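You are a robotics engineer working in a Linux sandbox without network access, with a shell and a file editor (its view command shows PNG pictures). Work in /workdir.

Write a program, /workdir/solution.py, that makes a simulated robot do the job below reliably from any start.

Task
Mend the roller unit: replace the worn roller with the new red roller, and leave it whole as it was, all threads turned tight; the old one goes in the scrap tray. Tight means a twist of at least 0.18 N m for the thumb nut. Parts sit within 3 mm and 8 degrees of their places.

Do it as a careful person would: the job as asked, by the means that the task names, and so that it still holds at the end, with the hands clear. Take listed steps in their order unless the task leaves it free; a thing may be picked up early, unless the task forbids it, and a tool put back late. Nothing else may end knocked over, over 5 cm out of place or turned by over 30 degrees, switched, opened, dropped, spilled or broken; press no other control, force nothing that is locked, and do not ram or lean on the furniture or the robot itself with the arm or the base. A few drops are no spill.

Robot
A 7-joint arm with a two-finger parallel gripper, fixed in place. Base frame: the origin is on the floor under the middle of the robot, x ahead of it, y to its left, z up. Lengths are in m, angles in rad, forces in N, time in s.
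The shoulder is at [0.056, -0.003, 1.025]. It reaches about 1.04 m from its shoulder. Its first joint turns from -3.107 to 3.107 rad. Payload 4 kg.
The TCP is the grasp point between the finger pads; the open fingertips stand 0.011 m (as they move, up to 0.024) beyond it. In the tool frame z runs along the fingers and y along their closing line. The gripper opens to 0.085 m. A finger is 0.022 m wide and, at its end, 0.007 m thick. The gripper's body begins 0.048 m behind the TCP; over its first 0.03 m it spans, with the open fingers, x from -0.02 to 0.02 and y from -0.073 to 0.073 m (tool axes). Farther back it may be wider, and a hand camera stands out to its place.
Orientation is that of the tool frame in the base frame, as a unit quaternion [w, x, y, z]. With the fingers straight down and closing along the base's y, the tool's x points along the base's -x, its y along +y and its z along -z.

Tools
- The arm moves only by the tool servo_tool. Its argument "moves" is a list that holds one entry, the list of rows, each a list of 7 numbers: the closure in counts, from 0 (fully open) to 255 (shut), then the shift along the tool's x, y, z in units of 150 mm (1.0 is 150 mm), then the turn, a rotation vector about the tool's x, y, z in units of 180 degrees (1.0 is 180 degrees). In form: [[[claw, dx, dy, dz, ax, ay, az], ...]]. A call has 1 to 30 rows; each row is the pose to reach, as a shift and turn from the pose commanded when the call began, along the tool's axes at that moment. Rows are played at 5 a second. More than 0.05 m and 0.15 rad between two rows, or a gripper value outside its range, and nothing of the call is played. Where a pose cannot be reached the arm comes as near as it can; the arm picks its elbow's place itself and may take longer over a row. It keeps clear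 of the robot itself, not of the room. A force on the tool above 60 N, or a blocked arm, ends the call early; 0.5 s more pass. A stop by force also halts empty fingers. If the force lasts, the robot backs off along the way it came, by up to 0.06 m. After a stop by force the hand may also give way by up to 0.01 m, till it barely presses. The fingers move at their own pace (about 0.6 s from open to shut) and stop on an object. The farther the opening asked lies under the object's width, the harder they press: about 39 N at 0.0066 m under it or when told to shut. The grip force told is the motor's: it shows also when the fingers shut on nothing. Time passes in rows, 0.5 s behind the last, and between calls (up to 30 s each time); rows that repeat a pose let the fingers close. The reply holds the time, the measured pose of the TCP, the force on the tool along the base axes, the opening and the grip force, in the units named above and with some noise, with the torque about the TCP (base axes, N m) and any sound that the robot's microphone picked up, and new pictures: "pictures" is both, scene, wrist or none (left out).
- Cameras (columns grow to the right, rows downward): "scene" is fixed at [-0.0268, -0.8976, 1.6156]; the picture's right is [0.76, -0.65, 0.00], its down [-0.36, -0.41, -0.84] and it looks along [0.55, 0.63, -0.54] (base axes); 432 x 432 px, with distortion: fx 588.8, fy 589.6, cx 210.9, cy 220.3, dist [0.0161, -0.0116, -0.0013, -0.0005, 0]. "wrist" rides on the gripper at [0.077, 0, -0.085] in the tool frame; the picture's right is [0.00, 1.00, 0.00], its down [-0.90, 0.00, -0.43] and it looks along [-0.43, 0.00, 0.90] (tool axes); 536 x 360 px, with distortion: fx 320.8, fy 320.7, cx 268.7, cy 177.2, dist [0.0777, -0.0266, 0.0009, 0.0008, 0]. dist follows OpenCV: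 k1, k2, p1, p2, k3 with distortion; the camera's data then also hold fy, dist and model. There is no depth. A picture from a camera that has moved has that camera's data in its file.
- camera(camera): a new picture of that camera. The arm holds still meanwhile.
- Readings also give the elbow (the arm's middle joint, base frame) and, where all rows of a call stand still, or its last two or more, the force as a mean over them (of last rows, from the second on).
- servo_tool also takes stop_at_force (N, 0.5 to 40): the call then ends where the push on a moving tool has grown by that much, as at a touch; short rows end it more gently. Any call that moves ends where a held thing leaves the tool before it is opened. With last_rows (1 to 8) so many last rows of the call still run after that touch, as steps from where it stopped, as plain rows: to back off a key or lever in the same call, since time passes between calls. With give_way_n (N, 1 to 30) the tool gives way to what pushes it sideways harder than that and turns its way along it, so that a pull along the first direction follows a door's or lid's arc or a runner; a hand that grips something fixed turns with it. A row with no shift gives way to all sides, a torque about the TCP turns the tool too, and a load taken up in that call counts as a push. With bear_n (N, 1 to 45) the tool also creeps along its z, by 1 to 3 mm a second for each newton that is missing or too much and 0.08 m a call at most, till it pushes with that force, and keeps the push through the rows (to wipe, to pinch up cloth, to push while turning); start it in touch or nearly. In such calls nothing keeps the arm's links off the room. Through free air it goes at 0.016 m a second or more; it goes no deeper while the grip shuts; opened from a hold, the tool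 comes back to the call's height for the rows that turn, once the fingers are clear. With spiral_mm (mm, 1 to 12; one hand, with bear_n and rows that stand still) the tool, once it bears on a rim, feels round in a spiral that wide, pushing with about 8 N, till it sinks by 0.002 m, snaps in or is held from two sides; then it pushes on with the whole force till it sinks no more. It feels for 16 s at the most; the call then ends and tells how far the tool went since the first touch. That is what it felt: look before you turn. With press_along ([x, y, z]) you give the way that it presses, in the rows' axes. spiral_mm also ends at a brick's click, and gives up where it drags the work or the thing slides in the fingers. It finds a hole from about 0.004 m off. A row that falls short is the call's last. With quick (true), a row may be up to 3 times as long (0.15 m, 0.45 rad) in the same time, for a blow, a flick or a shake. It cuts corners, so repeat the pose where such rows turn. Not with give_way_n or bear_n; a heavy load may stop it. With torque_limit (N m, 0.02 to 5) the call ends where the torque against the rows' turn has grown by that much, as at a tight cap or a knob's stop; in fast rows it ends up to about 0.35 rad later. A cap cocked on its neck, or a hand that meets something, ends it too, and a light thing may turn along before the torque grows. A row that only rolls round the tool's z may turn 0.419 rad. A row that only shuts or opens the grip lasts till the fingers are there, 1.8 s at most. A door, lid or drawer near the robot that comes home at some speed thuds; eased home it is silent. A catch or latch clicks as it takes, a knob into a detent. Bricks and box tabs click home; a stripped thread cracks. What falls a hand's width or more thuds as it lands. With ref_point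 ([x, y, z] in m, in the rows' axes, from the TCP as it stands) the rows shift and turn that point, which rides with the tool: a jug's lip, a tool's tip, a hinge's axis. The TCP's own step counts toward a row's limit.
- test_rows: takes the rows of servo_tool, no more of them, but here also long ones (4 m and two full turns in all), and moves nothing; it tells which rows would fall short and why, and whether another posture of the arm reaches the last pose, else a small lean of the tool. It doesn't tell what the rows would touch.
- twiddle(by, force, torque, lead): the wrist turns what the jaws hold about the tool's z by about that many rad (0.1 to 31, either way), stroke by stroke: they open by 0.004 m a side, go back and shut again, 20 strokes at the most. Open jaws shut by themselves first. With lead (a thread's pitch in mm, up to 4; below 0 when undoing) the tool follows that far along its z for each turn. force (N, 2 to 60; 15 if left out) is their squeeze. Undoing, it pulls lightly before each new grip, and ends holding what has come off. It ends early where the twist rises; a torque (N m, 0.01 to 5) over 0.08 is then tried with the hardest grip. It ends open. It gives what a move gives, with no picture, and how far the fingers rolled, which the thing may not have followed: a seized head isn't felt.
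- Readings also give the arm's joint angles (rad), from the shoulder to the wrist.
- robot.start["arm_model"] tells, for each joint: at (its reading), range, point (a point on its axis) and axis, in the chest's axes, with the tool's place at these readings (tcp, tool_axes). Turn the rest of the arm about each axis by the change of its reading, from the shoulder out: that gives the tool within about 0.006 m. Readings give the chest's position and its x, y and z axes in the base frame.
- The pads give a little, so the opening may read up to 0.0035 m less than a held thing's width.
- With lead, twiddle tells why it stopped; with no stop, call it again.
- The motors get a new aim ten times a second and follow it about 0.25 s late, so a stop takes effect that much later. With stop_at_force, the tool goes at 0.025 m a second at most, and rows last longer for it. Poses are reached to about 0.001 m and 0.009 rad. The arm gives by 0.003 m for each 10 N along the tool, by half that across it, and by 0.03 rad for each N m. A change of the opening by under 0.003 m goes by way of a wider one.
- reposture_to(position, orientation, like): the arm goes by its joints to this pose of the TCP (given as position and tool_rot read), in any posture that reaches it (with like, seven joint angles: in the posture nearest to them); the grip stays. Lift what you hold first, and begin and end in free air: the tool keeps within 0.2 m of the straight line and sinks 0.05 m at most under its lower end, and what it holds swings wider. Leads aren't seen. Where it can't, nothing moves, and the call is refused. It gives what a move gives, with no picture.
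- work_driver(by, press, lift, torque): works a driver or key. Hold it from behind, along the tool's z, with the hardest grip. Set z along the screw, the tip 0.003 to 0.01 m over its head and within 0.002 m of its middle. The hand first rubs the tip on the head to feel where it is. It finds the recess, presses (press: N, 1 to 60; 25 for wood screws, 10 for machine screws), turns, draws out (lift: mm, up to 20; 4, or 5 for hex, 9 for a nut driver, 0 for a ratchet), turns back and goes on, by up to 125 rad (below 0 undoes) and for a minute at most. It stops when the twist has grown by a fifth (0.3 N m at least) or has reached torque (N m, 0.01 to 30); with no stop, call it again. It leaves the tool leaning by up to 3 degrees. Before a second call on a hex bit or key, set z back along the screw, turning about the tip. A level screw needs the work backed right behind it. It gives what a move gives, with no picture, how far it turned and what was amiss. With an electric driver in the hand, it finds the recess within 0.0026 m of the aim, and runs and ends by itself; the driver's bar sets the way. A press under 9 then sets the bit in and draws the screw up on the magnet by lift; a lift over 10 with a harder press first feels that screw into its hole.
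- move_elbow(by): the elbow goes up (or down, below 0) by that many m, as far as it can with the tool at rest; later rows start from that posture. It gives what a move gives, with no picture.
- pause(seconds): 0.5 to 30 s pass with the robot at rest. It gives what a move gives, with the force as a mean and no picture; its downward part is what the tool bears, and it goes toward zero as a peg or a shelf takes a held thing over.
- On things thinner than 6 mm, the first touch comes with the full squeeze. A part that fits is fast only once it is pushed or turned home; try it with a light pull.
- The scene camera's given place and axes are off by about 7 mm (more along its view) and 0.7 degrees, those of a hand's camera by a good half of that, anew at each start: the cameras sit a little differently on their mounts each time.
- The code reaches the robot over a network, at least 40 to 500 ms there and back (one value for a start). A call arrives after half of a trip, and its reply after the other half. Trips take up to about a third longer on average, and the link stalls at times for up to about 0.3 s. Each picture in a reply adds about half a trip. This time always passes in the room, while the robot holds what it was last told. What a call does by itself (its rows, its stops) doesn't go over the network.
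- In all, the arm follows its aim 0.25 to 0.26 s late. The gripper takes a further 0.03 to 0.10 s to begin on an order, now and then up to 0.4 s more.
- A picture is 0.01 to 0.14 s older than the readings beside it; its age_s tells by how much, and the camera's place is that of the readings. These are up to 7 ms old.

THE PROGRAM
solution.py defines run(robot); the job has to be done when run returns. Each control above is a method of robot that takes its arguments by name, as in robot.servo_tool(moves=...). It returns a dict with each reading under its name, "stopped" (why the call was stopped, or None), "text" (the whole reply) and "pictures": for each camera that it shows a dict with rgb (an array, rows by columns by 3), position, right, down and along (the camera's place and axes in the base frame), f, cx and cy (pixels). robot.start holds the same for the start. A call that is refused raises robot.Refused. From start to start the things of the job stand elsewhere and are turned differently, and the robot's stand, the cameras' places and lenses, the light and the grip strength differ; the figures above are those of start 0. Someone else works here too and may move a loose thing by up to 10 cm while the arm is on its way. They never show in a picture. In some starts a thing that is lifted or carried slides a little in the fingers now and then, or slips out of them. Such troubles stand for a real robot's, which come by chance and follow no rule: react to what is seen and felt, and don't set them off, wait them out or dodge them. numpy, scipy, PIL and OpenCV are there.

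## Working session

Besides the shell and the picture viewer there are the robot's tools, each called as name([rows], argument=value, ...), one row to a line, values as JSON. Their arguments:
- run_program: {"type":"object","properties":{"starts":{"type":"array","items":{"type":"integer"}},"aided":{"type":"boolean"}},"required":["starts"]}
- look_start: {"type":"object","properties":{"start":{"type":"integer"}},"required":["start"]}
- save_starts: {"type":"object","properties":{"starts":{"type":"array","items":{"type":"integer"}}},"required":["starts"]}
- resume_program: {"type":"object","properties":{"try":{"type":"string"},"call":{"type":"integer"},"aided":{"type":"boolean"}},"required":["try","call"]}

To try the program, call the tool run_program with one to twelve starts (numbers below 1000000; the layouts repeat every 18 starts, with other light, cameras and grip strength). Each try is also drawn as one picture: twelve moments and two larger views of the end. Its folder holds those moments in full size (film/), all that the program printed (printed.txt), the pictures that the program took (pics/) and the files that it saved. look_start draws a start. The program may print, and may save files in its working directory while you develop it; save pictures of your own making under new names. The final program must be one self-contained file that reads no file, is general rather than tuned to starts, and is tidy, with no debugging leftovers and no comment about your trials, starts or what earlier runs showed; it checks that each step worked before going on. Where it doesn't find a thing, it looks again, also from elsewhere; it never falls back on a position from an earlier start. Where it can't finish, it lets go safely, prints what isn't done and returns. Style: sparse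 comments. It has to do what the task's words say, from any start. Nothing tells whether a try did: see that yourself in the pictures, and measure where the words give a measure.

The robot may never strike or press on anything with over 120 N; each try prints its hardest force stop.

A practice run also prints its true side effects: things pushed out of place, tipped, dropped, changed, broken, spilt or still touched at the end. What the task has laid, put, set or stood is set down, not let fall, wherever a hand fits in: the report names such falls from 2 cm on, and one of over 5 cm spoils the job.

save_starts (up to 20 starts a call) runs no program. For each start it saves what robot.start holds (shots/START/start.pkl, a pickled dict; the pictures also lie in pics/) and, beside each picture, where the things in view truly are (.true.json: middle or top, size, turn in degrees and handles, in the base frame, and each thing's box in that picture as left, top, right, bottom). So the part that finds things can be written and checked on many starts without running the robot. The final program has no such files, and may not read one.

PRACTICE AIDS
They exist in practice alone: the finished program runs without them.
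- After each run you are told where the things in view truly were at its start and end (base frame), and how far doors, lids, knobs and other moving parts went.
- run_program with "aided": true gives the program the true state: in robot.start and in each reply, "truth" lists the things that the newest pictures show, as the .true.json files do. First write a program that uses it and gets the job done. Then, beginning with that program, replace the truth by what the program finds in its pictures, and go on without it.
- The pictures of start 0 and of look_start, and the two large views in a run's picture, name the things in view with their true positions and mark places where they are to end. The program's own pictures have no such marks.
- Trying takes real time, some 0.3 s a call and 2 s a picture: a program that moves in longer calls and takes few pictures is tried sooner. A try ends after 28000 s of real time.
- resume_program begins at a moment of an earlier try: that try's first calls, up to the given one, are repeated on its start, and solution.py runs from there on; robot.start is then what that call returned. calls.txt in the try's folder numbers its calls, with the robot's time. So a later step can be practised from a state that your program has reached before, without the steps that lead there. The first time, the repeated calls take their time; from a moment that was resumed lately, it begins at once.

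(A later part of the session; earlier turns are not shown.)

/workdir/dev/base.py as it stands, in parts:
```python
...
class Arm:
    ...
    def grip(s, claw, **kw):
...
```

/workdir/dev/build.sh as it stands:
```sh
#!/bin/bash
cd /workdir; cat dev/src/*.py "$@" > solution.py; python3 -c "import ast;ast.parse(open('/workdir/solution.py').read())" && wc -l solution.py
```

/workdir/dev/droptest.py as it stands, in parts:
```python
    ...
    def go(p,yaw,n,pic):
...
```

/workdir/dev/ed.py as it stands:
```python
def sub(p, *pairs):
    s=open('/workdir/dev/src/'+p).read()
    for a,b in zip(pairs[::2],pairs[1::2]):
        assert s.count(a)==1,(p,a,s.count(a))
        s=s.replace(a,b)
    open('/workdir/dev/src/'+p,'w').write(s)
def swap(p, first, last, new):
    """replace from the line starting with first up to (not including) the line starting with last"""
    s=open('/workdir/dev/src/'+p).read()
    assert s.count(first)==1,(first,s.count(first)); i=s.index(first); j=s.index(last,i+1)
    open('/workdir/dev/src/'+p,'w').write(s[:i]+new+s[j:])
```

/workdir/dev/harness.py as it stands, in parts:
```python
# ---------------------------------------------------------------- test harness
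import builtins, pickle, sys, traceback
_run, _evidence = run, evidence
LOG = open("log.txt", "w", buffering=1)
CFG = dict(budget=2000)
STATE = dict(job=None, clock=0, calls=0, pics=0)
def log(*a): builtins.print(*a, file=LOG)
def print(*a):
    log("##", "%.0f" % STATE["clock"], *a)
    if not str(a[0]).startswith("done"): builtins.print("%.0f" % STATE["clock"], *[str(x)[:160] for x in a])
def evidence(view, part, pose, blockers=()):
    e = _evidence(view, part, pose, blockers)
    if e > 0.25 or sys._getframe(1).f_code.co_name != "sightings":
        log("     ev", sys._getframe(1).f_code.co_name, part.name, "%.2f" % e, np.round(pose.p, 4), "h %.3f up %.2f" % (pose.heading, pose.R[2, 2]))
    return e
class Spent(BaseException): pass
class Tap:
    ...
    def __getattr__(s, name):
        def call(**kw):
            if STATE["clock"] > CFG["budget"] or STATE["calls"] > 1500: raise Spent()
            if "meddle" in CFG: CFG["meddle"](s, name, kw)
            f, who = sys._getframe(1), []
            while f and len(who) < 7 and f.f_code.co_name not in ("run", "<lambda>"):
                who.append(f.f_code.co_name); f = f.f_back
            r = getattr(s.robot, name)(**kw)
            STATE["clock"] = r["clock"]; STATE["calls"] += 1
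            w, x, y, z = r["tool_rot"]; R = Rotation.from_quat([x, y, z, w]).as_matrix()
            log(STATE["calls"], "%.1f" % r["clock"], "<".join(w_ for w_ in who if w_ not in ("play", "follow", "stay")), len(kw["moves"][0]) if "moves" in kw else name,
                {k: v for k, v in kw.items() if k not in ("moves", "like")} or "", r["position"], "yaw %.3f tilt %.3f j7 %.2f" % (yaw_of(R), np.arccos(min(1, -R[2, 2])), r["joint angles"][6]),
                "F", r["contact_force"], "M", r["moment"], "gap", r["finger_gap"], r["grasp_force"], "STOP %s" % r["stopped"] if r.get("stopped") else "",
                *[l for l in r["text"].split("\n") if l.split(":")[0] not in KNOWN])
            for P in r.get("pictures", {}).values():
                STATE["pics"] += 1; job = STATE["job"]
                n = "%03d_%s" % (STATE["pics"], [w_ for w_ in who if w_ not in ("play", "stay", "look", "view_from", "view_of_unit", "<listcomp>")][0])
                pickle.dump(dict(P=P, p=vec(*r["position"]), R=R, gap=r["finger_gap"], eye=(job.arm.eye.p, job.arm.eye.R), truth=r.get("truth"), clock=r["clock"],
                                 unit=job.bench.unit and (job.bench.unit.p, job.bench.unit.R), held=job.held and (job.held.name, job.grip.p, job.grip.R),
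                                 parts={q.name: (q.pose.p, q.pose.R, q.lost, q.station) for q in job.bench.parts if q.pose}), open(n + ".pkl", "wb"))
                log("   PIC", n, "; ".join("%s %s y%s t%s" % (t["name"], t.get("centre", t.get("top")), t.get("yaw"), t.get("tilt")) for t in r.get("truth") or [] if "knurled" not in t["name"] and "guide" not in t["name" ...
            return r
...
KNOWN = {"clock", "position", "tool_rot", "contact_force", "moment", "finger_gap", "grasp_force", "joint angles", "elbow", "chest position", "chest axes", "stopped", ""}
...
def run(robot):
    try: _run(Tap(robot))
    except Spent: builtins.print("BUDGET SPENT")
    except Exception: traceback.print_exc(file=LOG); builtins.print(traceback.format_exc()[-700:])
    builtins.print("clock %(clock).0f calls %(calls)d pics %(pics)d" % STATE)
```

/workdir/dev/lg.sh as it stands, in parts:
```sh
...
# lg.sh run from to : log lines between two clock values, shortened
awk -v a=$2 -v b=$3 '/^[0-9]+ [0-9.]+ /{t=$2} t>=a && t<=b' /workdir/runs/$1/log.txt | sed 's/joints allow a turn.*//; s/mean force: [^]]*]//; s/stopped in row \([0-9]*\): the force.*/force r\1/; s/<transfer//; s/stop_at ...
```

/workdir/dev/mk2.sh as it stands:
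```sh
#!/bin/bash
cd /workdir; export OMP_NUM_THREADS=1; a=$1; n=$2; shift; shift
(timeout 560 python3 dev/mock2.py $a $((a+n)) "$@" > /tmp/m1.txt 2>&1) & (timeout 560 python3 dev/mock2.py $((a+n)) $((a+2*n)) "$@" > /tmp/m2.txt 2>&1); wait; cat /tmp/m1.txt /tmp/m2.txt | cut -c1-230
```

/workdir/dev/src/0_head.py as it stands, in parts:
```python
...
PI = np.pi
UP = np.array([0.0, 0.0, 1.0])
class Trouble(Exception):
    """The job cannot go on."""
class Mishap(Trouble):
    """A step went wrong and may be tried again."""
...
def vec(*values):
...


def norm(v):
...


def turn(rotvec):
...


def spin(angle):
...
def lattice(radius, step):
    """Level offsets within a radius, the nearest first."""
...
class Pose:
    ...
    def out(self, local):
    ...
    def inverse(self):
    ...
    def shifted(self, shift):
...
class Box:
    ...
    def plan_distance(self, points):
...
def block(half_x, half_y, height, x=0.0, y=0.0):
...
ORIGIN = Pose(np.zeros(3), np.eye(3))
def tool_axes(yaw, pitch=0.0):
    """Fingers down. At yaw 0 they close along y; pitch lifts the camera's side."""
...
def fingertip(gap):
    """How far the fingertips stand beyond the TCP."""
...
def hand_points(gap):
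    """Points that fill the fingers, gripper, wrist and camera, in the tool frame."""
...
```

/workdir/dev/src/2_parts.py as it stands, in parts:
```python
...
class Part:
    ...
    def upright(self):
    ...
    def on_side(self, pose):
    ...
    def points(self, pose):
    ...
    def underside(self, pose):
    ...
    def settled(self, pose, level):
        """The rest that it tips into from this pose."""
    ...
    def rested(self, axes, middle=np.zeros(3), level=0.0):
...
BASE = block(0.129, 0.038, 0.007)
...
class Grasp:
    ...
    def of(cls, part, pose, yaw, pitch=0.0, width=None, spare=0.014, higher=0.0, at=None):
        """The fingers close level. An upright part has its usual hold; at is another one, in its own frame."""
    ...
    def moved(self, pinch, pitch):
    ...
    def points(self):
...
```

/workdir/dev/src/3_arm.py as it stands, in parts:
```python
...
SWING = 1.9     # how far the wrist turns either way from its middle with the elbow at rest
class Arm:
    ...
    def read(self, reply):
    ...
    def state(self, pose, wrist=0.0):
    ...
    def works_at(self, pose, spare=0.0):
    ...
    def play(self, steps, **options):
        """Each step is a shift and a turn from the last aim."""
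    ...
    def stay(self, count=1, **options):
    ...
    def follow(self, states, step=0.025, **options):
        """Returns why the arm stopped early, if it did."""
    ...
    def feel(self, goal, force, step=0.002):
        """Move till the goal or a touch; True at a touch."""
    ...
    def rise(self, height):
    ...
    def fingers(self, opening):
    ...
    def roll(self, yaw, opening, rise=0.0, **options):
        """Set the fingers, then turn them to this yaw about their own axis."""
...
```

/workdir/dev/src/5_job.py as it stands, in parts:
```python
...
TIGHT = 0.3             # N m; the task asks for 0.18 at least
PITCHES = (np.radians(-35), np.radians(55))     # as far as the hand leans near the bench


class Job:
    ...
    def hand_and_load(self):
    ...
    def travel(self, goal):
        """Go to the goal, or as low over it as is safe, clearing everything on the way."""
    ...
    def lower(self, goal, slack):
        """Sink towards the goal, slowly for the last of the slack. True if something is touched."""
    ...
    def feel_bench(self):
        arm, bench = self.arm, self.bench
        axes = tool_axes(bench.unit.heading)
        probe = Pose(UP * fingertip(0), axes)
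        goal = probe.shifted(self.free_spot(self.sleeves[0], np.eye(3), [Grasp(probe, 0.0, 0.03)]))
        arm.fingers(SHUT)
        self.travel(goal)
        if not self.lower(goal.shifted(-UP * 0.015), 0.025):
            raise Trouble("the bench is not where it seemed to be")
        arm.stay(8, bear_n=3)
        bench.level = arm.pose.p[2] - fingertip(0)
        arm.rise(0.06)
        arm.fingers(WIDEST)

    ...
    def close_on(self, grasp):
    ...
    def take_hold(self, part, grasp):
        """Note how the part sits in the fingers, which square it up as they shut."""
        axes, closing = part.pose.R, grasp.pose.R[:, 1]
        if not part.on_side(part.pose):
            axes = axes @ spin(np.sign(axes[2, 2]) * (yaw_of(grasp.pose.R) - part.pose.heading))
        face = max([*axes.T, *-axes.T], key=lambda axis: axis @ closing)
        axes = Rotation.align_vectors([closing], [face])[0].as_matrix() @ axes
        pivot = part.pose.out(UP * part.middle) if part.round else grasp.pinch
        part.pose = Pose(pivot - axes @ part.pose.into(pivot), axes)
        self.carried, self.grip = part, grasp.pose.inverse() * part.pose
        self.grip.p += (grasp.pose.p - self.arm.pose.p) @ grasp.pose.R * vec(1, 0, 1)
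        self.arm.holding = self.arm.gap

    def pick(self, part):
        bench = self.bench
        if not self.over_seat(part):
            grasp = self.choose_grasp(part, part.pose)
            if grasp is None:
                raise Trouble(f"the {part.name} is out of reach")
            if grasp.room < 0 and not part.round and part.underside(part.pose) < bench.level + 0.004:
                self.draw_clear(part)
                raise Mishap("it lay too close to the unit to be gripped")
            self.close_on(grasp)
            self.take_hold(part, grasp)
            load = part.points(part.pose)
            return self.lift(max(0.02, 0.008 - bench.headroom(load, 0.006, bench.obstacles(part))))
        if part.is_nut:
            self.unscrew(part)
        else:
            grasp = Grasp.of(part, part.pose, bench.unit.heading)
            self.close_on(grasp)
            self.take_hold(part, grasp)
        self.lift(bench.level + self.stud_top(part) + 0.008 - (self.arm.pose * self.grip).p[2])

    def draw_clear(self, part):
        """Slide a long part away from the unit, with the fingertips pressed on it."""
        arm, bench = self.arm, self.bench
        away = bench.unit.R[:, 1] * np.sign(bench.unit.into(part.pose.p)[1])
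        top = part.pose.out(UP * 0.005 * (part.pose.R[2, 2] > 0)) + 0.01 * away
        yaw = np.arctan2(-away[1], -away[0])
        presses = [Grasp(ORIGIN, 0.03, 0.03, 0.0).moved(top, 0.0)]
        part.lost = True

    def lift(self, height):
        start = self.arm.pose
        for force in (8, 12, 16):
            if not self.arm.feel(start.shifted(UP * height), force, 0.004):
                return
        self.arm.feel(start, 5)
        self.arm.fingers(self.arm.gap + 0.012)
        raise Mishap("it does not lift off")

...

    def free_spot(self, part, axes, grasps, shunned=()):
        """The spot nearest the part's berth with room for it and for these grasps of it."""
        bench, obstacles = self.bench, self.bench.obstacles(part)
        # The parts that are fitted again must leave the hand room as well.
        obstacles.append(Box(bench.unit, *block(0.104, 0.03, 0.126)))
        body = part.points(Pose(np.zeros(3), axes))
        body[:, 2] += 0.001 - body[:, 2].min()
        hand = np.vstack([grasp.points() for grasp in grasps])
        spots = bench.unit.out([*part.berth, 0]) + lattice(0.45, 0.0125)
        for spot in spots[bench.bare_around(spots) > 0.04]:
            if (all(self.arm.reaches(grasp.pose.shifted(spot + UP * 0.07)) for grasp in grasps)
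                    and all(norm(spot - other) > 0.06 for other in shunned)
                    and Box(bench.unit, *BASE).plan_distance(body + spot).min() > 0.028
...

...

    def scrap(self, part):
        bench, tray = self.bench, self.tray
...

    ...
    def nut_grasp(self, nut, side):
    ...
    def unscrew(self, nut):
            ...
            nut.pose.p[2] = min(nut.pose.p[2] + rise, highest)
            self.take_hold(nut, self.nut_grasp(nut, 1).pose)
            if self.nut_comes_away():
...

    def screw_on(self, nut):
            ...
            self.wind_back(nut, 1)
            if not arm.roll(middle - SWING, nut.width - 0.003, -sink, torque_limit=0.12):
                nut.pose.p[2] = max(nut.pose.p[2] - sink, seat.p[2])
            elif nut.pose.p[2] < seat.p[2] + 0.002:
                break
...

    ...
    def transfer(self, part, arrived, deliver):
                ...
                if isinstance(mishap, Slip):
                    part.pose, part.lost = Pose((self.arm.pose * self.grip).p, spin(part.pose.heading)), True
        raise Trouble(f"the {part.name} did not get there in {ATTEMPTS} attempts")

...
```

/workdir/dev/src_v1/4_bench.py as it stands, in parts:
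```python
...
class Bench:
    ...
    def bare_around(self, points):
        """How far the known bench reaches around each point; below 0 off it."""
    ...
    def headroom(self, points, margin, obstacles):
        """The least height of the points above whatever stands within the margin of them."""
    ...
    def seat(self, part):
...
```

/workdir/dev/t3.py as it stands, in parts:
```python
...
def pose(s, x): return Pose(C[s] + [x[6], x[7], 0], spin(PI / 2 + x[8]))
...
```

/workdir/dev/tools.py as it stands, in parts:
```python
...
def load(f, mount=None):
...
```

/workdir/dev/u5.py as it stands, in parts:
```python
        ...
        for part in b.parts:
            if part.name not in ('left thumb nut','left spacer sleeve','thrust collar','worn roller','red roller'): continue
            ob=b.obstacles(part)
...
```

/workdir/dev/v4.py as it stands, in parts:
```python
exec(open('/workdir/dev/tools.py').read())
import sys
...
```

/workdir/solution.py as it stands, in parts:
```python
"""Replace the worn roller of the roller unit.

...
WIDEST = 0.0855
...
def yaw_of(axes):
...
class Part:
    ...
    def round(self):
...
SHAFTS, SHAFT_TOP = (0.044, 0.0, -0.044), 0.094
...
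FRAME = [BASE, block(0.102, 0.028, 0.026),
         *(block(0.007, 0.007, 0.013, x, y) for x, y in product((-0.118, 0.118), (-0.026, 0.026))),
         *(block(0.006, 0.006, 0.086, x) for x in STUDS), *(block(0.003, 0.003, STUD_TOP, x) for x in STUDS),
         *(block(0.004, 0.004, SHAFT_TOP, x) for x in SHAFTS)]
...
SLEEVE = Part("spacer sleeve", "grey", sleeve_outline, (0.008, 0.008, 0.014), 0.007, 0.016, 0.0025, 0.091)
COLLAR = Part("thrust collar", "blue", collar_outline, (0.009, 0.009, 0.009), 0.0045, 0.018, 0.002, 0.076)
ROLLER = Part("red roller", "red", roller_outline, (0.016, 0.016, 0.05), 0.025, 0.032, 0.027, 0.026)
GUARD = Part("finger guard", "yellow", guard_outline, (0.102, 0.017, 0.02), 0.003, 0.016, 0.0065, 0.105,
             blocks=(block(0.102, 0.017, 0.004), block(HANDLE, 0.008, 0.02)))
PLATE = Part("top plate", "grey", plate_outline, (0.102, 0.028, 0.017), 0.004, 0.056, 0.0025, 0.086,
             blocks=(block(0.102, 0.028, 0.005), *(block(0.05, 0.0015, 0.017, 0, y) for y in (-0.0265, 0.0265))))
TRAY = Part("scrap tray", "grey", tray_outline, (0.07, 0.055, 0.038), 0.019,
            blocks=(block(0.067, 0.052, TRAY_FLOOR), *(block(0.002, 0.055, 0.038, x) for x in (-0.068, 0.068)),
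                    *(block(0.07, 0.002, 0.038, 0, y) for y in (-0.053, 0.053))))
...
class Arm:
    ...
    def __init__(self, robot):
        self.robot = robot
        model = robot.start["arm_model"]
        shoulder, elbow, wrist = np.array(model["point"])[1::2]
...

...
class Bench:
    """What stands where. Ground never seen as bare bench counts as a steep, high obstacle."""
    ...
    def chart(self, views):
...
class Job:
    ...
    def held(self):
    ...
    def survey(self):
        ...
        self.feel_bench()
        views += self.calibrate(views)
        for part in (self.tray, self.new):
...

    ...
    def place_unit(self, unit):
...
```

```bash
cd /workdir; python3 - <<'E'
exec(open('/workdir/dev/ed.py').read())
sub('5_job.py','''        axes = Rotation.align_vectors([closing], [face])[0].as_matrix() @ axes
''','''        pin = np.cross(face, closing)
        axes = turn(pin / np.sinc(np.arcsin(norm(pin)) / PI)) @ axes
''','''            if grasp.room < 0 and not part.round and part.underside(part.pose) < bench.level + 0.004:
                self.draw_clear(part)
                raise Mishap("it lay too close to the unit to be gripped")
''','''            if grasp.room < 0 and not part.round and self.draw_clear(part, grasp):
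                raise Mishap("it lay too close to its neighbours to be gripped")
''','self.take_hold(nut, self.nut_grasp(nut, 1).pose)','self.take_hold(nut, self.nut_grasp(nut, 1))',
'''        goal = probe.shifted(self.free_spot(self.sleeves[0], np.eye(3), [Grasp(probe, 0.0, 0.03)]))
''','''        goal = probe.shifted(self.free_spot(self.sleeves[0], [(ORIGIN, [Grasp(probe, 0.0, 0.03)])])[0])
''')
swap('5_job.py','    def draw_clear(','    def lift(','''    def draw_clear(self, part, grasp):
        """Press the fingertips on a long part, and slide it to where this grasp has room."""
        arm, bench, obstacles = self.arm, self.bench, self.bench.obstacles(part)
        body, hand = part.points(part.pose), grasp.points()
        if body[:, 2].min() > bench.level + 0.008:
            return False
        shifts = (shift for shift in lattice(0.08, 0.01) if bench.headroom(hand + shift, 0.012, obstacles) > 0
                  and bench.headroom(body + shift + UP * 0.006, 0.003, obstacles) > 0)
        presses = []
        for pitch, side in product((0.0, -0.2, -0.4), (-1, 1)):
            yaw = part.pose.heading + side * PI / 2
            top = vec(*part.pose.p[:2], body[:, 2].max()) - spin(yaw)[:, 0] * 0.3 * part.size[1]
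            presses.append(Grasp(Pose(top, tool_axes(yaw)), 0.02, 0.02, 0.0).moved(top, pitch))
        presses = (press.pose for press in presses
                   if arm.works_at(press.pose) and bench.headroom(press.points(), 0.003, obstacles) > 0)
        shift, press = next(shifts, None), next(presses, None)
        if shift is None or press is None:
            return False
        arm.fingers(0.02)
        self.travel(press)
        part.lost = True
        if self.lower(press.shifted(-UP * (np.ptp(body[:, 2]) - 0.002)), 0.03):
            arm.stay(3, bear_n=8)
            arm.play([(k * shift @ arm.aim.R, np.zeros(3)) for k in np.linspace(0.05, 1, 20)], bear_n=8)
        arm.rise(0.04)
        return True

''')
swap('5_job.py','    def free_spot(','    def scrap(','''    def free_spot(self, part, ways, shunned=()):
        """The spot nearest the part's berth with room for one of the ways, each a rest and its grasps; and that way."""
        bench, obstacles = self.bench, self.bench.obstacles(part)
        # The parts that are fitted again must leave the hand room as well.
        obstacles.append(Box(bench.unit, *block(0.104, 0.03, 0.126)))
        ways = [(k, part.points(rest) + UP * 0.001, grasps, np.vstack([grasp.points() for grasp in grasps]))
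                for k, (rest, grasps) in enumerate(ways)]
        spots = bench.unit.out([*part.berth, 0]) + lattice(0.45, 0.0125)
        for spot, (k, body, grasps, hand) in product(spots[bench.bare_around(spots) > 0.04], ways):
            if (all(norm(spot - other) > 0.06 for other in shunned)
                    and all(self.arm.works_at(grasp.pose.shifted(spot), 0.08) for grasp in grasps)
                    and Box(bench.unit, *BASE).plan_distance(body + spot).min() > 0.028
                    and bench.headroom(body + spot, 0.02, obstacles) > 0
                    and bench.headroom(hand + spot, 0.012, obstacles) > -0.001):
                return spot, k
        raise Trouble(f"there is no room for the {part.name}")

    def set_down(self, part, goal, level, slack=0.018):
        """Lower the held part at the goal till it rests, and let go. False if something is in the way."""
        arm = self.arm
        self.travel(goal)
        goal = goal.shifted(UP * (level - goal.out(self.hand_and_load())[:, 2].min()))
        touched = self.lower(goal.shifted(-UP * 0.008), 0.018)
        if not touched or arm.pose.p[2] > goal.p[2] + slack:
            arm.rise(0.03)
            return False
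        self.let_go(part, level)
        return True

    def let_go(self, part, level):
        arm = self.arm
        part.lost = not part.round and not part.upright
        part.pose = part.settled(arm.pose * self.grip, level)
        arm.fingers(arm.gap + 0.012)
        upward = UP - arm.pose.R[:, 1] * arm.pose.R[2, 1]
        arm.feel(arm.pose.shifted(0.025 * upward / norm(upward)), 20, 0.005)

    def park(self, part):
        """Set the held part down in its berth, lined up with the unit."""
        bench, ways = self.bench, []
        flat = part.settled(part.pose, 0.0)
        tip = spin(-flat.heading) @ flat.R
        if part.on_side(flat) and not part.round:
            # Set down leaning this far, it tips upright.
            tip = turn([0.7, 0, 0])
        for quarter in (0, 2, 1, 3)[:2 if part.upright else 4]:
            rest = part.rested(spin(bench.unit.heading + quarter * PI / 2) @ tip)
            hand = rest * self.grip.inverse()
            sunk = min(0.0, hand.out(hand_points(self.arm.gap))[:, 2].min())
            grasp = Grasp(hand.shifted(-UP * sunk), self.arm.gap, self.arm.gap + 0.014)
            ways += [(rest, [grasp, *after]) for after in self.next_moves(part, part.settled(rest, 0.0))]
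        shunned = []
        for slack in (0.012, 0.018, 0.04):
            spot, k = self.free_spot(part, ways, shunned)
            shunned.append(spot)
            if self.set_down(part, ways[k][1][0].pose.shifted(spot), bench.level, slack):
                return
        raise Trouble(f"the {part.name} cannot be set down")

    # ------------------------------------------------------------ righting a fallen part

    def next_moves(self, part, pose):
        """Ways to pick up a part that stands, or to turn one that does not; each is a series of grasps."""
        yaws = pose.heading + vec(0, PI)
        if pose.R[2, 2] > 0.99:
            return [[Grasp.of(part, pose, yaw)] for yaw in (self.bench.unit.heading + vec(0, PI) if part.round else yaws)]
        if not part.round:
            return [self.somersault(part, pose, yaw) for yaw in yaws if pose.R[2, 2] < -0.99]
        # A quarter turn: it is gripped with the hand leaning one way, and set down with it leaning the other.
        yaws = yaws + PI / 2 if part.on_side(pose) else self.bench.unit.heading + np.arange(4) * PI / 2
        return [[Grasp.of(part, pose, yaw, pitch) for pitch in PITCHES[::sense]] for sense, yaw in product((1, -1), yaws)
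                if not part.is_nut or (turn(spin(yaw)[:, 1] * sense * PI / 2) @ pose.R)[2, 2] > -0.5]

    def somersault(self, part, pose, yaw):
        """Held by one end, a long part swings past the vertical, then pivots in the fingers to lie right side up."""
        ahead, hold, pitch = spin(yaw)[:, 0], 0.085, PITCHES[1]
        first = Grasp.of(part, pose, yaw, pitch, 2 * part.size[1], at=vec(hold * np.sign(ahead @ pose.R[:, 0]), 0, 0.002))
        foot, lever = vec(*pose.p[:2], part.underside(pose)), hold + part.size[0]
        grasps = [first]
        for k in np.linspace(0, 1, 7):
            swing = k * SWUNG
            pinch = foot + ahead * (hold * np.cos(swing) + 0.05 * k) + UP * (0.035 + lever * np.sin(swing))
            grasps.append(first.moved(pinch, pitch - swing))
        toe = pinch - lever * (ahead * np.cos(SWUNG) + UP * np.sin(SWUNG)) - UP * 0.035
        for k in np.linspace(0, 1, 9):
            # The far end trails along the bench.
            swing = SWUNG + k * (PI - np.arcsin((first.depth + 0.003) / lever) - SWUNG)
            pinch = toe + ahead * (lever * np.cos(swing) - 0.02 * k) + UP * lever * np.sin(swing)
            grasps.append(first.moved(pinch, (pitch - SWUNG) * (1 - k)))
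        return grasps

    def stand_up(self, part):
        arm, bench, obstacles = self.arm, self.bench, self.bench.obstacles(part)
        on_bench = part.underside(part.pose) < bench.level + 0.003
        for grasps in self.next_moves(part, part.pose) if on_bench else ():
            if (not any(map(grasps[0].is_like, self.failed_grasps))
                    and all(arm.works_at(grasp.pose) and bench.headroom(grasp.points(), 0.006, obstacles) > 0
                            for grasp in grasps)):
                break
        else:
            self.pick(part)
            return self.park(part)
        self.close_on(grasps[0])
        self.take_hold(part, grasps[0])
        self.lift(0.02)
        if part.round:
            if not self.set_down(part, grasps[1].pose, bench.level):
                raise Mishap("there is no room to stand it up")
            return
        if arm.follow([arm.state(grasp.pose) for grasp in grasps[1:8]], 0.015):
            raise Mishap("it met something as it swung")
        self.lower(grasps[8].pose, 0.02)
        arm.follow([arm.state(grasp.pose) for grasp in grasps[9:]], 0.005, stop_at_force=15)
        place = part.pose
        self.let_go(part, bench.level)
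        part.pose = place

''')
sub('5_job.py','''PITCHES = (np.radians(-35), np.radians(55))     # as far as the hand leans near the bench
''','''PITCHES = (np.radians(-35), np.radians(55))     # as far as the hand leans near the bench
SWUNG = np.radians(120)
''','''                    part.pose, part.lost = Pose((self.arm.pose * self.grip).p, spin(part.pose.heading)), True
''','''                    part.pose, part.lost = Pose((self.arm.pose * self.grip).p, np.eye(3)), True
''',
'''            if not arm.roll(middle - SWING, nut.width - 0.003, -sink, torque_limit=0.12):
                nut.pose.p[2] = max(nut.pose.p[2] - sink, seat.p[2])
''','''            if not arm.roll(middle - SWING, nut.width - 0.003, -sink, torque_limit=0.12):
                nut.pose.p[2] = max(nut.pose.p[2] - sink, seat.p[2])
''')
E
grep -n "\.lying\|stretch\|\.reaches" dev/src/*.py; cat dev/mock2.py
```

```text
dev/src/3_arm.py:64:        return self.reaches(pose, spare) and self.reaches(pose.shifted(UP * 0.06), spare)
dev/src/5_job.py:250:                if self.arm.reaches(self.arm.leaned(goal)):
"""Focused recovery trials in the stand-in: one dropped part, then one transfer."""
src=open('/workdir/dev/mock.py').read().split("if __name__")[0]; exec(src)
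import traceback
def trial(seed):
    m=Mock(seed); r=m.rng; job=Job(m); b=job.bench; STATE.update(clock=0,calls=0,pics=0)
    m.reposture_to((.52,0,1.0),(0,-.70710678,.70710678,0)); job.arm.read(m.reply(None)); job.arm.eye=m.eye
    b.level=LEVEL; job.place_unit(m.unit)
    x,y=b.cells[...,0],b.cells[...,1]; q=m.unit.into(b.cells); b.inland=-np.minimum.reduce([x-(m.unit.p[0]-.37),y+.7,.55-y,np.maximum(q[...,1]+.16,abs(q[...,0])-.17)]).astype(np.float32)
    del b.fixed[len(FRAME)+SHAFTS.index(m.w)]; job.worn.station=job.new.station=job.collar.station=m.w
    P=[*job.nuts,job.guard,*job.sleeves,job.plate,job.collar,job.worn,job.tray,job.new]
    k=r.choice([0,1,2,3,4,5,6,7,9]) if 'k' not in KW else int(r.choice(KW['k'].split(',')))
    for i,(p,o) in enumerate(zip(P,m.objs)):
        if i<min(k,7): o.pose=m.unit*Pose(vec(*p.berth,0),np.eye(3)); o.station=o.thread=None
        p.pose=Pose(o.pose.p.copy(),o.pose.R)
    if k==9: m.objs[7].pose=job.worn.pose=m.objs[8].pose.shifted(UP*.004); m.objs[7].station=None
    p,o=P[k],m.objs[k]; o.station=o.thread=None
    end=m.objs[8].pose.p if k==7 else o.pose.p if k==9 else m.unit.out([*p.berth,0]); t=r.uniform(.1,1)**1.5
    at=(1-t)*b.seat(p).p+t*end; at[2]=LEVEL+.13
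    o.pose=Pose(at,m.unit.R); p.pose=Pose(at.copy(),m.unit.R); p.lost=True; m.land(o,True)
    job.arm.robot=Tap(m); t0=time.time()
    try:
        job.transfer(p,*((job.is_in_tray,job.scrap) if k==7 else (job.is_seated,job.insert) if k==9 else (job.is_aside,job.park)))
        ok=norm(p.pose.p-o.pose.p)<.003 and (k==7 or o.pose.R[2,2]>.9 or o.kind!='nut' and o.pose.R[2,2]<-.9)
    except Trouble as e: ok=str(e)
    except Exception: ok=traceback.format_exc()[-400:]
    L=[l[3:].strip() for l in open('log.txt') if l.startswith('##')]
    builtins.print(seed,'OK ' if ok==True else 'FAIL %s'%ok,'%.0fs pics %d real %.0f'%(m.clock,m.pics,time.time()-t0),'|'.join(x.split(': ')[-1].replace('[mock] ','')[:60] for x in L[:5]),flush=True)
KW=dict(a.split('=') for a in sys.argv[3:])
for seed in range(int(sys.argv[1]),int(sys.argv[2])):
    os.makedirs('/tmp/mock%d'%seed,exist_ok=True); os.chdir('/tmp/mock%d'%seed); os.system('rm -f *.pkl')
    for f in sorted(glob.glob('/workdir/dev/src/[25]*.py')): exec(compile(open(f).read(),f,'exec'))
    exec(open('/workdir/dev/harness.py').read()); print=lambda *a: log('##',*a)
    trial(seed)
```

```bash
cd /workdir; python3 - <<'E'
s=open('dev/harness.py').read()
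s=s.replace('CFG = dict(budget=2000)','CFG = dict(budget=6000, calls=3500)')
s=s.replace('STATE["calls"] > 1500','STATE["calls"] > CFG["calls"]')
s=s.replace('''    log("##", "%.0f" % STATE["clock"], *a)
''','''    log("##", "%.0f" % STATE["clock"], "call", STATE["calls"], *a)
    if STATE["job"].bench.unit and not STATE["job"].held: pickle.dump(dump_state(STATE["job"]), open("state_%04d.st" % STATE["calls"], "wb"))
''')
s=s.replace('''def print(*a):''','''def dump_state(job):
    b = job.bench
    return dict(level=b.level, unit=(b.unit.p, b.unit.R), bare=np.packbits(b.inland < 0), eye=(job.arm.eye.p, job.arm.eye.R), opening=job.arm.opening, model=job.arm.robot.start["arm_model"],
                parts=[q.pose and (q.pose.p, q.pose.R, q.lost, q.station) for q in b.parts], known=len(b.fixed) < len(FRAME) + 3)
def load_state(robot, d):
    tap = Tap(robot); tap.start = dict(robot.start, arm_model=d["model"], pictures=dict(wrist=dict(position=(0, 0, 0), right=(1, 0, 0), down=(0, 1, 0), along=(0, 0, 1))))
    job = Job(tap); b = job.bench; b.level = d["level"]; job.place_unit(Pose(*d["unit"])); job.arm.eye = Pose(*d["eye"]); job.arm.opening = d["opening"]
    bare = np.unpackbits(d["bare"])[:b.inland.size].reshape(b.inland.shape)
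    b.inland = b.CELL * (cv2.distanceTransform(1 - bare, cv2.DIST_L2, 5) - cv2.distanceTransform(bare, cv2.DIST_L2, 5))
    for q, v in zip(b.parts, d["parts"]):
        if v: q.pose, q.lost, q.station = Pose(v[0], v[1]), v[2], v[3]
    if d["known"]: del b.fixed[len(FRAME) + SHAFTS.index(job.worn.station)]
    return job
def drops(wanted, seed=None):
    """Open the fingers somewhere on a carry; wanted maps a part's name to the number of drops."""
    rng = np.random.default_rng(seed if seed is not None else int.from_bytes(os.urandom(4), "little"))
    def meddle(tap, name, kw):
        job, f, who = STATE["job"], sys._getframe(2), []
        while f and len(who) < 6: who.append(f.f_code.co_name); f = f.f_back
        if name != "servo_tool" or not job.held or "travel" not in who or not wanted.get(job.held.name): return
        rows = kw["moves"][0]
        if len(rows) < 5 or (job.arm.pose * job.grip).p[2] < job.bench.level + 0.06 and "insert" not in who and "scrap" not in who: return
        wanted[job.held.name] -= 1
        k = int(rng.integers(1, len(rows) - 1)) if "insert" in who else int(rng.integers(1, max(2, int(len(rows) * 0.6))))
        wide = float(max(0, 255 * (1 - (job.arm.gap + 0.008) / WIDEST)))
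        kw["moves"] = [rows[:k] + [[wide] + r[1:] for r in rows[k:k + 2]] + [[255.0] + rows[k + 1][1:]] * 4]
        log("## DROP", job.held.name, "row", k, "of", len(rows))
    CFG["meddle"] = meddle
def print(*a):''')
s=s.replace('import builtins, pickle,','import builtins, os, pickle,')
s=s.replace('''"yaw %.3f tilt %.3f j7 %.2f" % (yaw_of(R), np.arccos(min(1, -R[2, 2])), r["joint angles"][6]),''','''"yaw %.3f tilt %.3f" % (yaw_of(R), np.arccos(min(1, -R[2, 2]))), "J[%s]" % " ".join("%.1f" % a for a in r["joint angles"]),''')
s=s.replace('''if l.split(":")[0] not in KNOWN])''','''if l.split(":")[0] not in KNOWN and not l.startswith(("joints allow", "mean force"))])''')
s=s.replace('''class Spent(''','''_tumbled = tumbled
def tumbled(views, part, near, obstacles):
    s, pose = _tumbled(views, part, near, obstacles)
    log("     ev tumbled", part.name, "%.2f" % s, np.round(pose.out(UP * part.size[2] / 2), 4), "h %.3f tilt %.0f" % (pose.heading, np.degrees(np.arccos(np.clip(pose.R[2, 2], -1, 1)))))
    return s, pose
class Spent(''')
s=s.replace('''e > 0.25 or sys._getframe(1).f_code.co_name != "sightings":''','''sys._getframe(1).f_code.co_name != "<listcomp>" and sys._getframe(1).f_code.co_name != "tumbled" and (e > 0.25 or sys._getframe(1).f_code.co_name != "sightings"):''')
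s=s.replace('''    try: _run(Tap(robot))
''','''    try:
        if "resume" in CFG: CFG["resume"](load_state(robot, pickle.loads(zlib.decompress(base64.b64decode(CFG["state"])))))
        else: _run(Tap(robot))
''').replace('import builtins, os,','import base64, zlib, builtins, os,')
open('dev/harness.py','w').write(s)
E
cat > dev/res.sh <<'E'
#!/bin/bash
# res.sh STATEFILE 'python body using job' : solution.py = source + harness + state + script
cd /workdir; python3 - "$1" "$2" <<'P' > /tmp/extra.py
import sys,base64,zlib,textwrap
print('CFG["state"]=%r'%base64.b64encode(zlib.compress(open(sys.argv[1],'rb').read())).decode())
print('def _resume(job):\n'+textwrap.indent(sys.argv[2],'    ')+'\nCFG["resume"]=_resume')
P
dev/build.sh dev/harness.py /tmp/extra.py
E
chmod +x dev/res.sh
cat > dev/oldstate.py <<'E'
"""state file from an older run's pictures: oldstate.py RUN PICNUMBER OUT"""
exec(open('/workdir/dev/tools.py').read())
import sys
fs=sorted(glob.glob('/workdir/runs/%s/*.pkl'%sys.argv[1])); d=pickle.load(open(fs[int(sys.argv[2])-1],'rb')); print(fs[int(sys.argv[2])-1])
eye=Pose(*d['eye']); unit=Pose(*d['unit']); b=Bench(unit.p[2]); b.unit=unit; b.fixed=[Box(unit,*c) for c in FRAME]
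names=['left thumb nut','right thumb nut','left spacer sleeve','right spacer sleeve','finger guard','top plate','thrust collar','worn roller','red roller','scrap tray']
b.parts=[replace(P,pose=Pose(*d['parts'][n][:2])) for P,n in ((ROLLER,'red roller'),(TRAY,'scrap tray'))]
b.chart([load(f,eye) for f in fs if 'survey' in f or 'calibrate' in f])
pickle.dump(dict(level=b.level,unit=d['unit'],bare=np.packbits(b.inland<0),eye=d['eye'],opening=d['gap'],model=pickle.load(open('/workdir/shots/%s/start.pkl'%sys.argv[1].split('start')[1],'rb'))['arm_model'],parts=[d['parts'].get(n) for n in names],known='worn roller' in d['parts']),open(sys.argv[3],'wb'))
E
ls runs/009_start12/*.pkl | sed -n 11,32p | xargs -n1 basename | tr '\n' ' '; grep -B1 "^##" runs/009_start12/log.txt | cut -c1-60 | grep -v -e "^--" | head -3; awk '/^[0-9]+ /{c=$1} /^##/{print c,$0}' runs/009_start12/log.txt | cut -c1-70; tail -3 runs/010_start12/calls.txt; dev/mk2.sh 100 4 k=0,3,6,7,9
```

```text
011_see_on_studs.pkl 012_see_loose.pkl 013_see_on_studs.pkl 014_see_loose.pkl 015_see_on_studs.pkl 016_see_loose.pkl 017_see_on_studs.pkl 018_see_loose.pkl 019_see_on_studs.pkl 020_see_loose.pkl 021_see_on_studs.pkl 022_see_loose.pkl 023_find_worn.pkl 024_see_on_studs.pkl 025_see_loose.pkl 026_see_on_studs.pkl 027_tray_views.pkl 028_see_loose.pkl 029_see_loose.pkl 030_gauge.pkl 031_see_on_studs.pkl 032_see_loose.pkl      ev sightings red roller 0.45 [0.7479 0.0348 0.7559] h 1
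## 99 done: find the unit, the tray and the red roller
     ev see_loose left thumb nut 0.82 [0.4755 0.0409 0.7399]
30 ## 99 done: find the unit, the tray and the red roller
85 ## 291 done: take off the left thumb nut
144 ## 463 done: take off the right thumb nut
160 ## 498 done: take off the finger guard
177 ## 534 done: take off the left spacer sleeve
193 ## 570 done: take off the right spacer sleeve
208 ## 605 done: take off the top plate
211 ## 611 done: tell which roller is worn
227 ## 644 done: take off the thrust collar
243 ## 693 done: put the worn roller in the scrap tray
258 ## 729 done: fit the red roller
274 ## 764 done: fit the thrust collar
288 ## 797 done: fit the top plate
304 ## 832 done: fit the right spacer sleeve
320 ## 867 done: fit the left spacer sleeve
330 ## 891 finger guard: it has slid in the fingers
352 ## 938 done: fit the finger guard
401 ## 1092 done: fit the right thumb nut
410 ## 1117 left thumb nut: it has slid in the fingers
465 ## 1287 done: fit the left thumb nut
474 ## 1326 done: tighten the left thumb nut
483 ## 1362 done: tighten the right thumb nut
488 ## 1371 done: check the finished unit
491 ## 1379 done: check the scrap tray
202 581.6 s servo_tool
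203 586.0 s servo_tool
204 590.5 s servo_tool
100 OK  54s pics 5 real 14 landed worn at [0.069 0.058 0.   ] R22 1.0
101 OK  140s pics 11 real 41 landed red at [-0.018 -0.049  0.016] R22 0.0|BAD let fall red 0.031|landed red at [0.237 0.134 0.016] R22 0.0
102 OK  119s pics 9 real 32 landed red at [-0.077  0.075  0.016] R22 0.0|BAD let fall red 0.030|landed red at [-0.243  0.175  0.016] R22 0.0
103 OK  66s pics 6 real 20 landed sleeve at [0.132 0.047 0.   ] R22 1.0
104 OK  55s pics 5 real 12 landed worn at [ 0.176 -0.076  0.   ] R22 1.0
105 OK  67s pics 7 real 13 landed red at [ 0.009 -0.061  0.   ] R22 1.0
106 OK  29s pics 3 real 16 landed sleeve at [0.114 0.075 0.   ] R22 1.0
107 OK  23s pics 3 real 4 landed collar at [-0.123  0.069  0.   ] R22 1.0
```

```bash
cd /workdir; grep -v -e " ev " /tmp/mock101/log.txt | sed 's/J\[[^]]*\] F.*gap/gap/; s/<transfer//' | cut -c1-170 | sed -n 8,42p
```

```text
6 26.2 look<see_on_studs<locate<trial 1 {'pictures': 'wrist'} [0.6605, -0.1401, 0.8513] yaw -1.559 tilt 0.000 gap 0.046 0  None
   PIC 002_see_on_studs nut [0.4734 0.0426 0.74  ] y1.58 t1.0; nut [ 0.4766 -0.239   0.74  ] y1.58 t1.0; guard [ 0.45   -0.0985  0.74  ] y1.58 t1.0; sleeve [0.5335 0.0389
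7 27.4 fingers<locate<trial<<module> 2  [0.6605, -0.1401, 0.8513] yaw -1.559 tilt 0.000 gap 0.0855 0  None
8 33.0 travel<lookouts<search_small<locate 24  [0.6797, -0.154, 0.9247] yaw 2.232 tilt 0.000 gap 0.0855 0  None
9 35.2 travel<lookouts<search_small<locate 7  [0.6847, -0.1577, 0.94] yaw 1.582 tilt 0.000 gap 0.0855 0  None
10 36.2 look<lookouts<search_small<locate 1 {'pictures': 'wrist'} [0.6847, -0.1577, 0.94] yaw 1.582 tilt 0.000 gap 0.0855 0  None
   PIC 003_lookouts nut [0.4734 0.0426 0.74  ] y1.58 t1.0; nut [ 0.4766 -0.239   0.74  ] y1.58 t1.0; guard [ 0.45   -0.0985  0.74  ] y1.58 t1.0; sleeve [0.5335 0.0389 0.7
11 37.4 fingers<see_loose<search_small<locate 2  [0.6847, -0.1577, 0.94] yaw 1.582 tilt 0.000 gap 0.07345664661316287 0  None
12 41.6 travel<see_loose<search_small<locate 17  [0.7171, -0.0908, 0.8145] yaw 3.048 tilt 0.120 gap 0.07345664661316287 0  None
13 42.6 look<see_loose<search_small<locate 1 {'pictures': 'wrist'} [0.7171, -0.0908, 0.8145] yaw 3.048 tilt 0.120 gap 0.07345664661316287 0  None
   PIC 004_see_loose nut [0.4734 0.0426 0.74  ] y1.58 t1.0; nut [ 0.4766 -0.239   0.74  ] y1.58 t1.0; guard [ 0.45   -0.0985  0.74  ] y1.58 t1.0; sleeve [0.5335 0.0389 0.
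14 46.0 feel<close_on<pick<stand_up 13 {'stop_at_force': 6} [0.717, -0.0908, 0.7628] yaw 3.048 tilt 0.120 gap 0.07345664661316287 0  None
15 47.0 settle<close_on<pick<stand_up 1  [0.7171, -0.0908, 0.7619] yaw 3.048 tilt 0.120 gap 0.07345664661316287 0  None
16 48.2 fingers<close_on<pick<stand_up 2  [0.7171, -0.0908, 0.7619] yaw 3.048 tilt 0.120 gap 0.056213250415907676 0  None
17 50.2 feel<lift<pick<stand_up 6 {'stop_at_force': 8} [0.7171, -0.0908, 0.7819] yaw 3.048 tilt 0.120 gap 0.056213250415907676 0  None
18 55.6 travel<set_down<park<stand_up 23  [0.5287, 0.1149, 0.8199] yaw -3.130 tilt 0.120 gap 0.056213250415907676 0  None
19 58.8 feel<lower<set_down<park<stand_up 12 {'stop_at_force': 4} [0.5287, 0.115, 0.7719] yaw -3.130 tilt 0.120 gap 0.056213250415907676 0  None
20 61.0 feel<lower<set_down<park<stand_up 12 {'stop_at_force': 3} [0.5287, 0.115, 0.7629] yaw -3.130 tilt 0.120 gap 0.056213250415907676 0 STOP hit bench hit bench
21 62.2 fingers<let_go<set_down<park<stand_up 2  [0.5287, 0.115, 0.7629] yaw -3.130 tilt 0.120 gap 0.06821325041590767 0  None
22 64.2 feel<let_go<set_down<park<stand_up 6 {'stop_at_force': 20} [0.5287, 0.115, 0.7879] yaw -3.130 tilt 0.120 gap 0.06821325041590767 0  None
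23 65.4 fingers<see_loose<locate<trial 2  [0.5287, 0.115, 0.7879] yaw -3.130 tilt 0.120 gap 0.04900000000000007 0  None
24 69.8 travel<see_loose<locate<trial 18  [0.53, 0.115, 0.8191] yaw -1.559 tilt 0.000 gap 0.04900000000000007 0  None
25 70.8 look<see_loose<locate<trial 1 {'pictures': 'wrist'} [0.53, 0.115, 0.8191] yaw -1.559 tilt 0.000 gap 0.04900000000000007 0  None
   PIC 005_see_loose nut [0.4734 0.0426 0.74  ] y1.58 t1.0; nut [ 0.4766 -0.239   0.74  ] y1.58 t1.0; guard [ 0.45   -0.0985  0.74  ] y1.58 t1.0; sleeve [0.5335 0.0389 0.
## [mock] BAD let fall red 0.031
## [mock] landed red at [0.237 0.134 0.016] R22 0.0
26 72.0 fingers<locate<trial<<module> 2  [0.53, 0.115, 0.8191] yaw -1.559 tilt 0.000 gap 0.0855 0  None
27 77.6 travel<lookouts<search_small<locate 24  [0.5302, 0.0951, 0.9192] yaw 2.232 tilt 0.000 gap 0.0855 0  None
28 79.8 travel<lookouts<search_small<locate 7  [0.5303, 0.09, 0.94] yaw 1.582 tilt 0.000 gap 0.0855 0  None
29 80.8 look<lookouts<search_small<locate 1 {'pictures': 'wrist'} [0.5303, 0.09, 0.94] yaw 1.582 tilt 0.000 gap 0.0855 0  None
   PIC 006_lookouts nut [0.4734 0.0426 0.74  ] y1.58 t1.0; nut [ 0.4766 -0.239   0.74  ] y1.58 t1.0; guard [ 0.45   -0.0985  0.74  ] y1.58 t1.0; sleeve [0.5335 0.0389 0.7
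30 82.0 fingers<see_loose<search_small<locate 2  [0.5303, 0.09, 0.94] yaw 1.582 tilt 0.000 gap 0.046 0  None
31 84.2 travel<see_loose<search_small<locate 7  [0.5286, 0.1152, 0.8196] yaw 1.767 tilt 0.000 gap 0.046 0  None
32 85.2 look<see_loose<search_small<locate 1 {'pictures': 'wrist'} [0.5286, 0.1152, 0.8196] yaw 1.767 tilt 0.000 gap 0.046 0  None
   PIC 007_see_loose nut [0.4734 0.0426 0.74  ] y1.58 t1.0; nut [ 0.4766 -0.239   0.74  ] y1.58 t1.0; guard [ 0.45   -0.0985  0.74  ] y1.58 t1.0; sleeve [0.5335 0.0389 0.
```

```bash
cd /workdir; python3 - <<'E'
exec(open('/workdir/dev/ed.py').read())
sub('5_job.py','''        upward = UP - arm.pose.R[:, 1] * arm.pose.R[2, 1]
        arm.feel(arm.pose.shifted(0.025 * upward / norm(upward)), 20, 0.005)
''','''        height = part.points(part.pose)[:, 2].max() + 0.01 - arm.pose.out(UP * fingertip(0))[2]
        upward = UP - arm.pose.R[:, 1] * arm.pose.R[2, 1]
        arm.feel(arm.pose.shifted(max(0.025, height) * upward / upward[2]), 20, 0.005)
''')
E
python3 dev/oldstate.py 009_start12 21 /tmp/s12_plate.st; python3 dev/oldstate.py 009_start12 15 /tmp/s12_guard.st
dev/res.sh /tmp/s12_plate.st 'p=job.plate; p.lost=True; p.pose=Pose(vec(.64,-.1,.86),np.eye(3)); CFG["budget"]=1400
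job.transfer(p, job.is_aside, job.park); print("parked")
job.transfer(p, job.is_seated, job.insert); print("seated")'
```

```text
/workdir/runs/009_start12/021_see_on_studs.pkl
/workdir/runs/009_start12/015_see_on_studs.pkl
1782 solution.py
```

resume_program(try="010_start12", call=204, aided=true)

```text
start 12: the program ran to its end; ended at 1183 s after 150 calls; force stops 0; side effects: none; picture: runs/019_start12/film.png
truly, at the start (base frame, m): red roller middle [0.771, 0.023, 0.765], turned 121.0 degrees; knurled roller middle [0.66, -0.1, 0.791], turned -90.0 degrees; guide roller middle [0.66, -0.144, 0.791], turned -90.0 degrees; top plate middle [0.66, -0.1, 0.834], turned -90.0 degrees; finger guard middle [0.66, -0.1, 0.855], turned -90.0 degrees; thumb nut middle [0.66, -0.012, 0.857], turned -90.0 degrees; thumb nut middle [0.66, -0.188, 0.857], turned -90.0 degrees; worn roller middle [0.66, -0.056, 0.791], turned -90.0 degrees; unit scrap top [0.729, 0.267, 0.744], turned -84.0 degrees
truly, at the end (base frame, m): red roller middle [0.771, 0.023, 0.765], turned 121.0 degrees; knurled roller middle [0.66, -0.1, 0.791], turned -90.0 degrees; guide roller middle [0.66, -0.144, 0.791], turned -83.0 degrees; thrust collar middle [0.66, -0.056, 0.82], turned -90.0 degrees; thrust collar middle [0.66, -0.1, 0.82], turned -90.0 degrees; top plate middle [0.542, -0.24, 0.75], turned -90.0 degrees; finger guard middle [0.45, -0.1, 0.75], turned -90.0 degrees; spacer sleeve middle [0.535, 0.037, 0.747], turned -90.0 degrees; thumb nut middle [0.476, 0.04, 0.748], turned 91.0 degrees; worn roller middle [0.66, -0.056, 0.791], turned -90.0 degrees; unit scrap top [0.729, 0.267, 0.744], turned -84.0 degrees; roller unit leaflet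 middle [0.945, -0.082, 0.873], turned -89.0 degrees; scrap tray middle [0.729, 0.267, 0.759], turned -84.0 degrees
647 top plate: it lay too close to its neighbours to be gripped
797 top plate: the fingers met something on the way down
828 top plate: the fingers met something on the way down
858 top plate: the fingers met something on the way down
894 top plate: the fingers met something on the way down
950 top plate: the fingers met something on the way down
986 top plate: the fingers met something on the way down
1018 top plate: the fingers met something on the way down
1055 top plate: the fingers met something on the way down
1087 top plate: the fingers met something on the way down
1183 top plate: the fingers did not close on it
Traceback (most recent call last):
  File "solution.py", line 1772, in run
    if "resume" in CFG: CFG["resume"](load_state(robot, pickle.loads(zlib.decompress(base64.b64decode(CFG["state"])))))
                        ~~~~~~~~~~~~~^^^^^^^^^^^^^^^^^^^^^^^^^^^^^^^^^^^^^^^^^^^^^^^^^^^^^^^^^^^^^^^^^^^^^^^^^^^^^^^^^^
  File "solution.py", line 1780, in _resume
    job.transfer(p, job.is_aside, job.park); print("parked")
    ~~~~~~~~~~~~^^^^^^^^^^^^^^^^^^^^^^^^^^^
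  File "solution.py", line 1653, in transfer
    raise Trouble(f"the {part.name} did not get there in {ATTEMPTS} attempts")
<run_path>.Trouble: the top plate did not get there in 12 attempts

clock 1183 calls 150 pics 28
```

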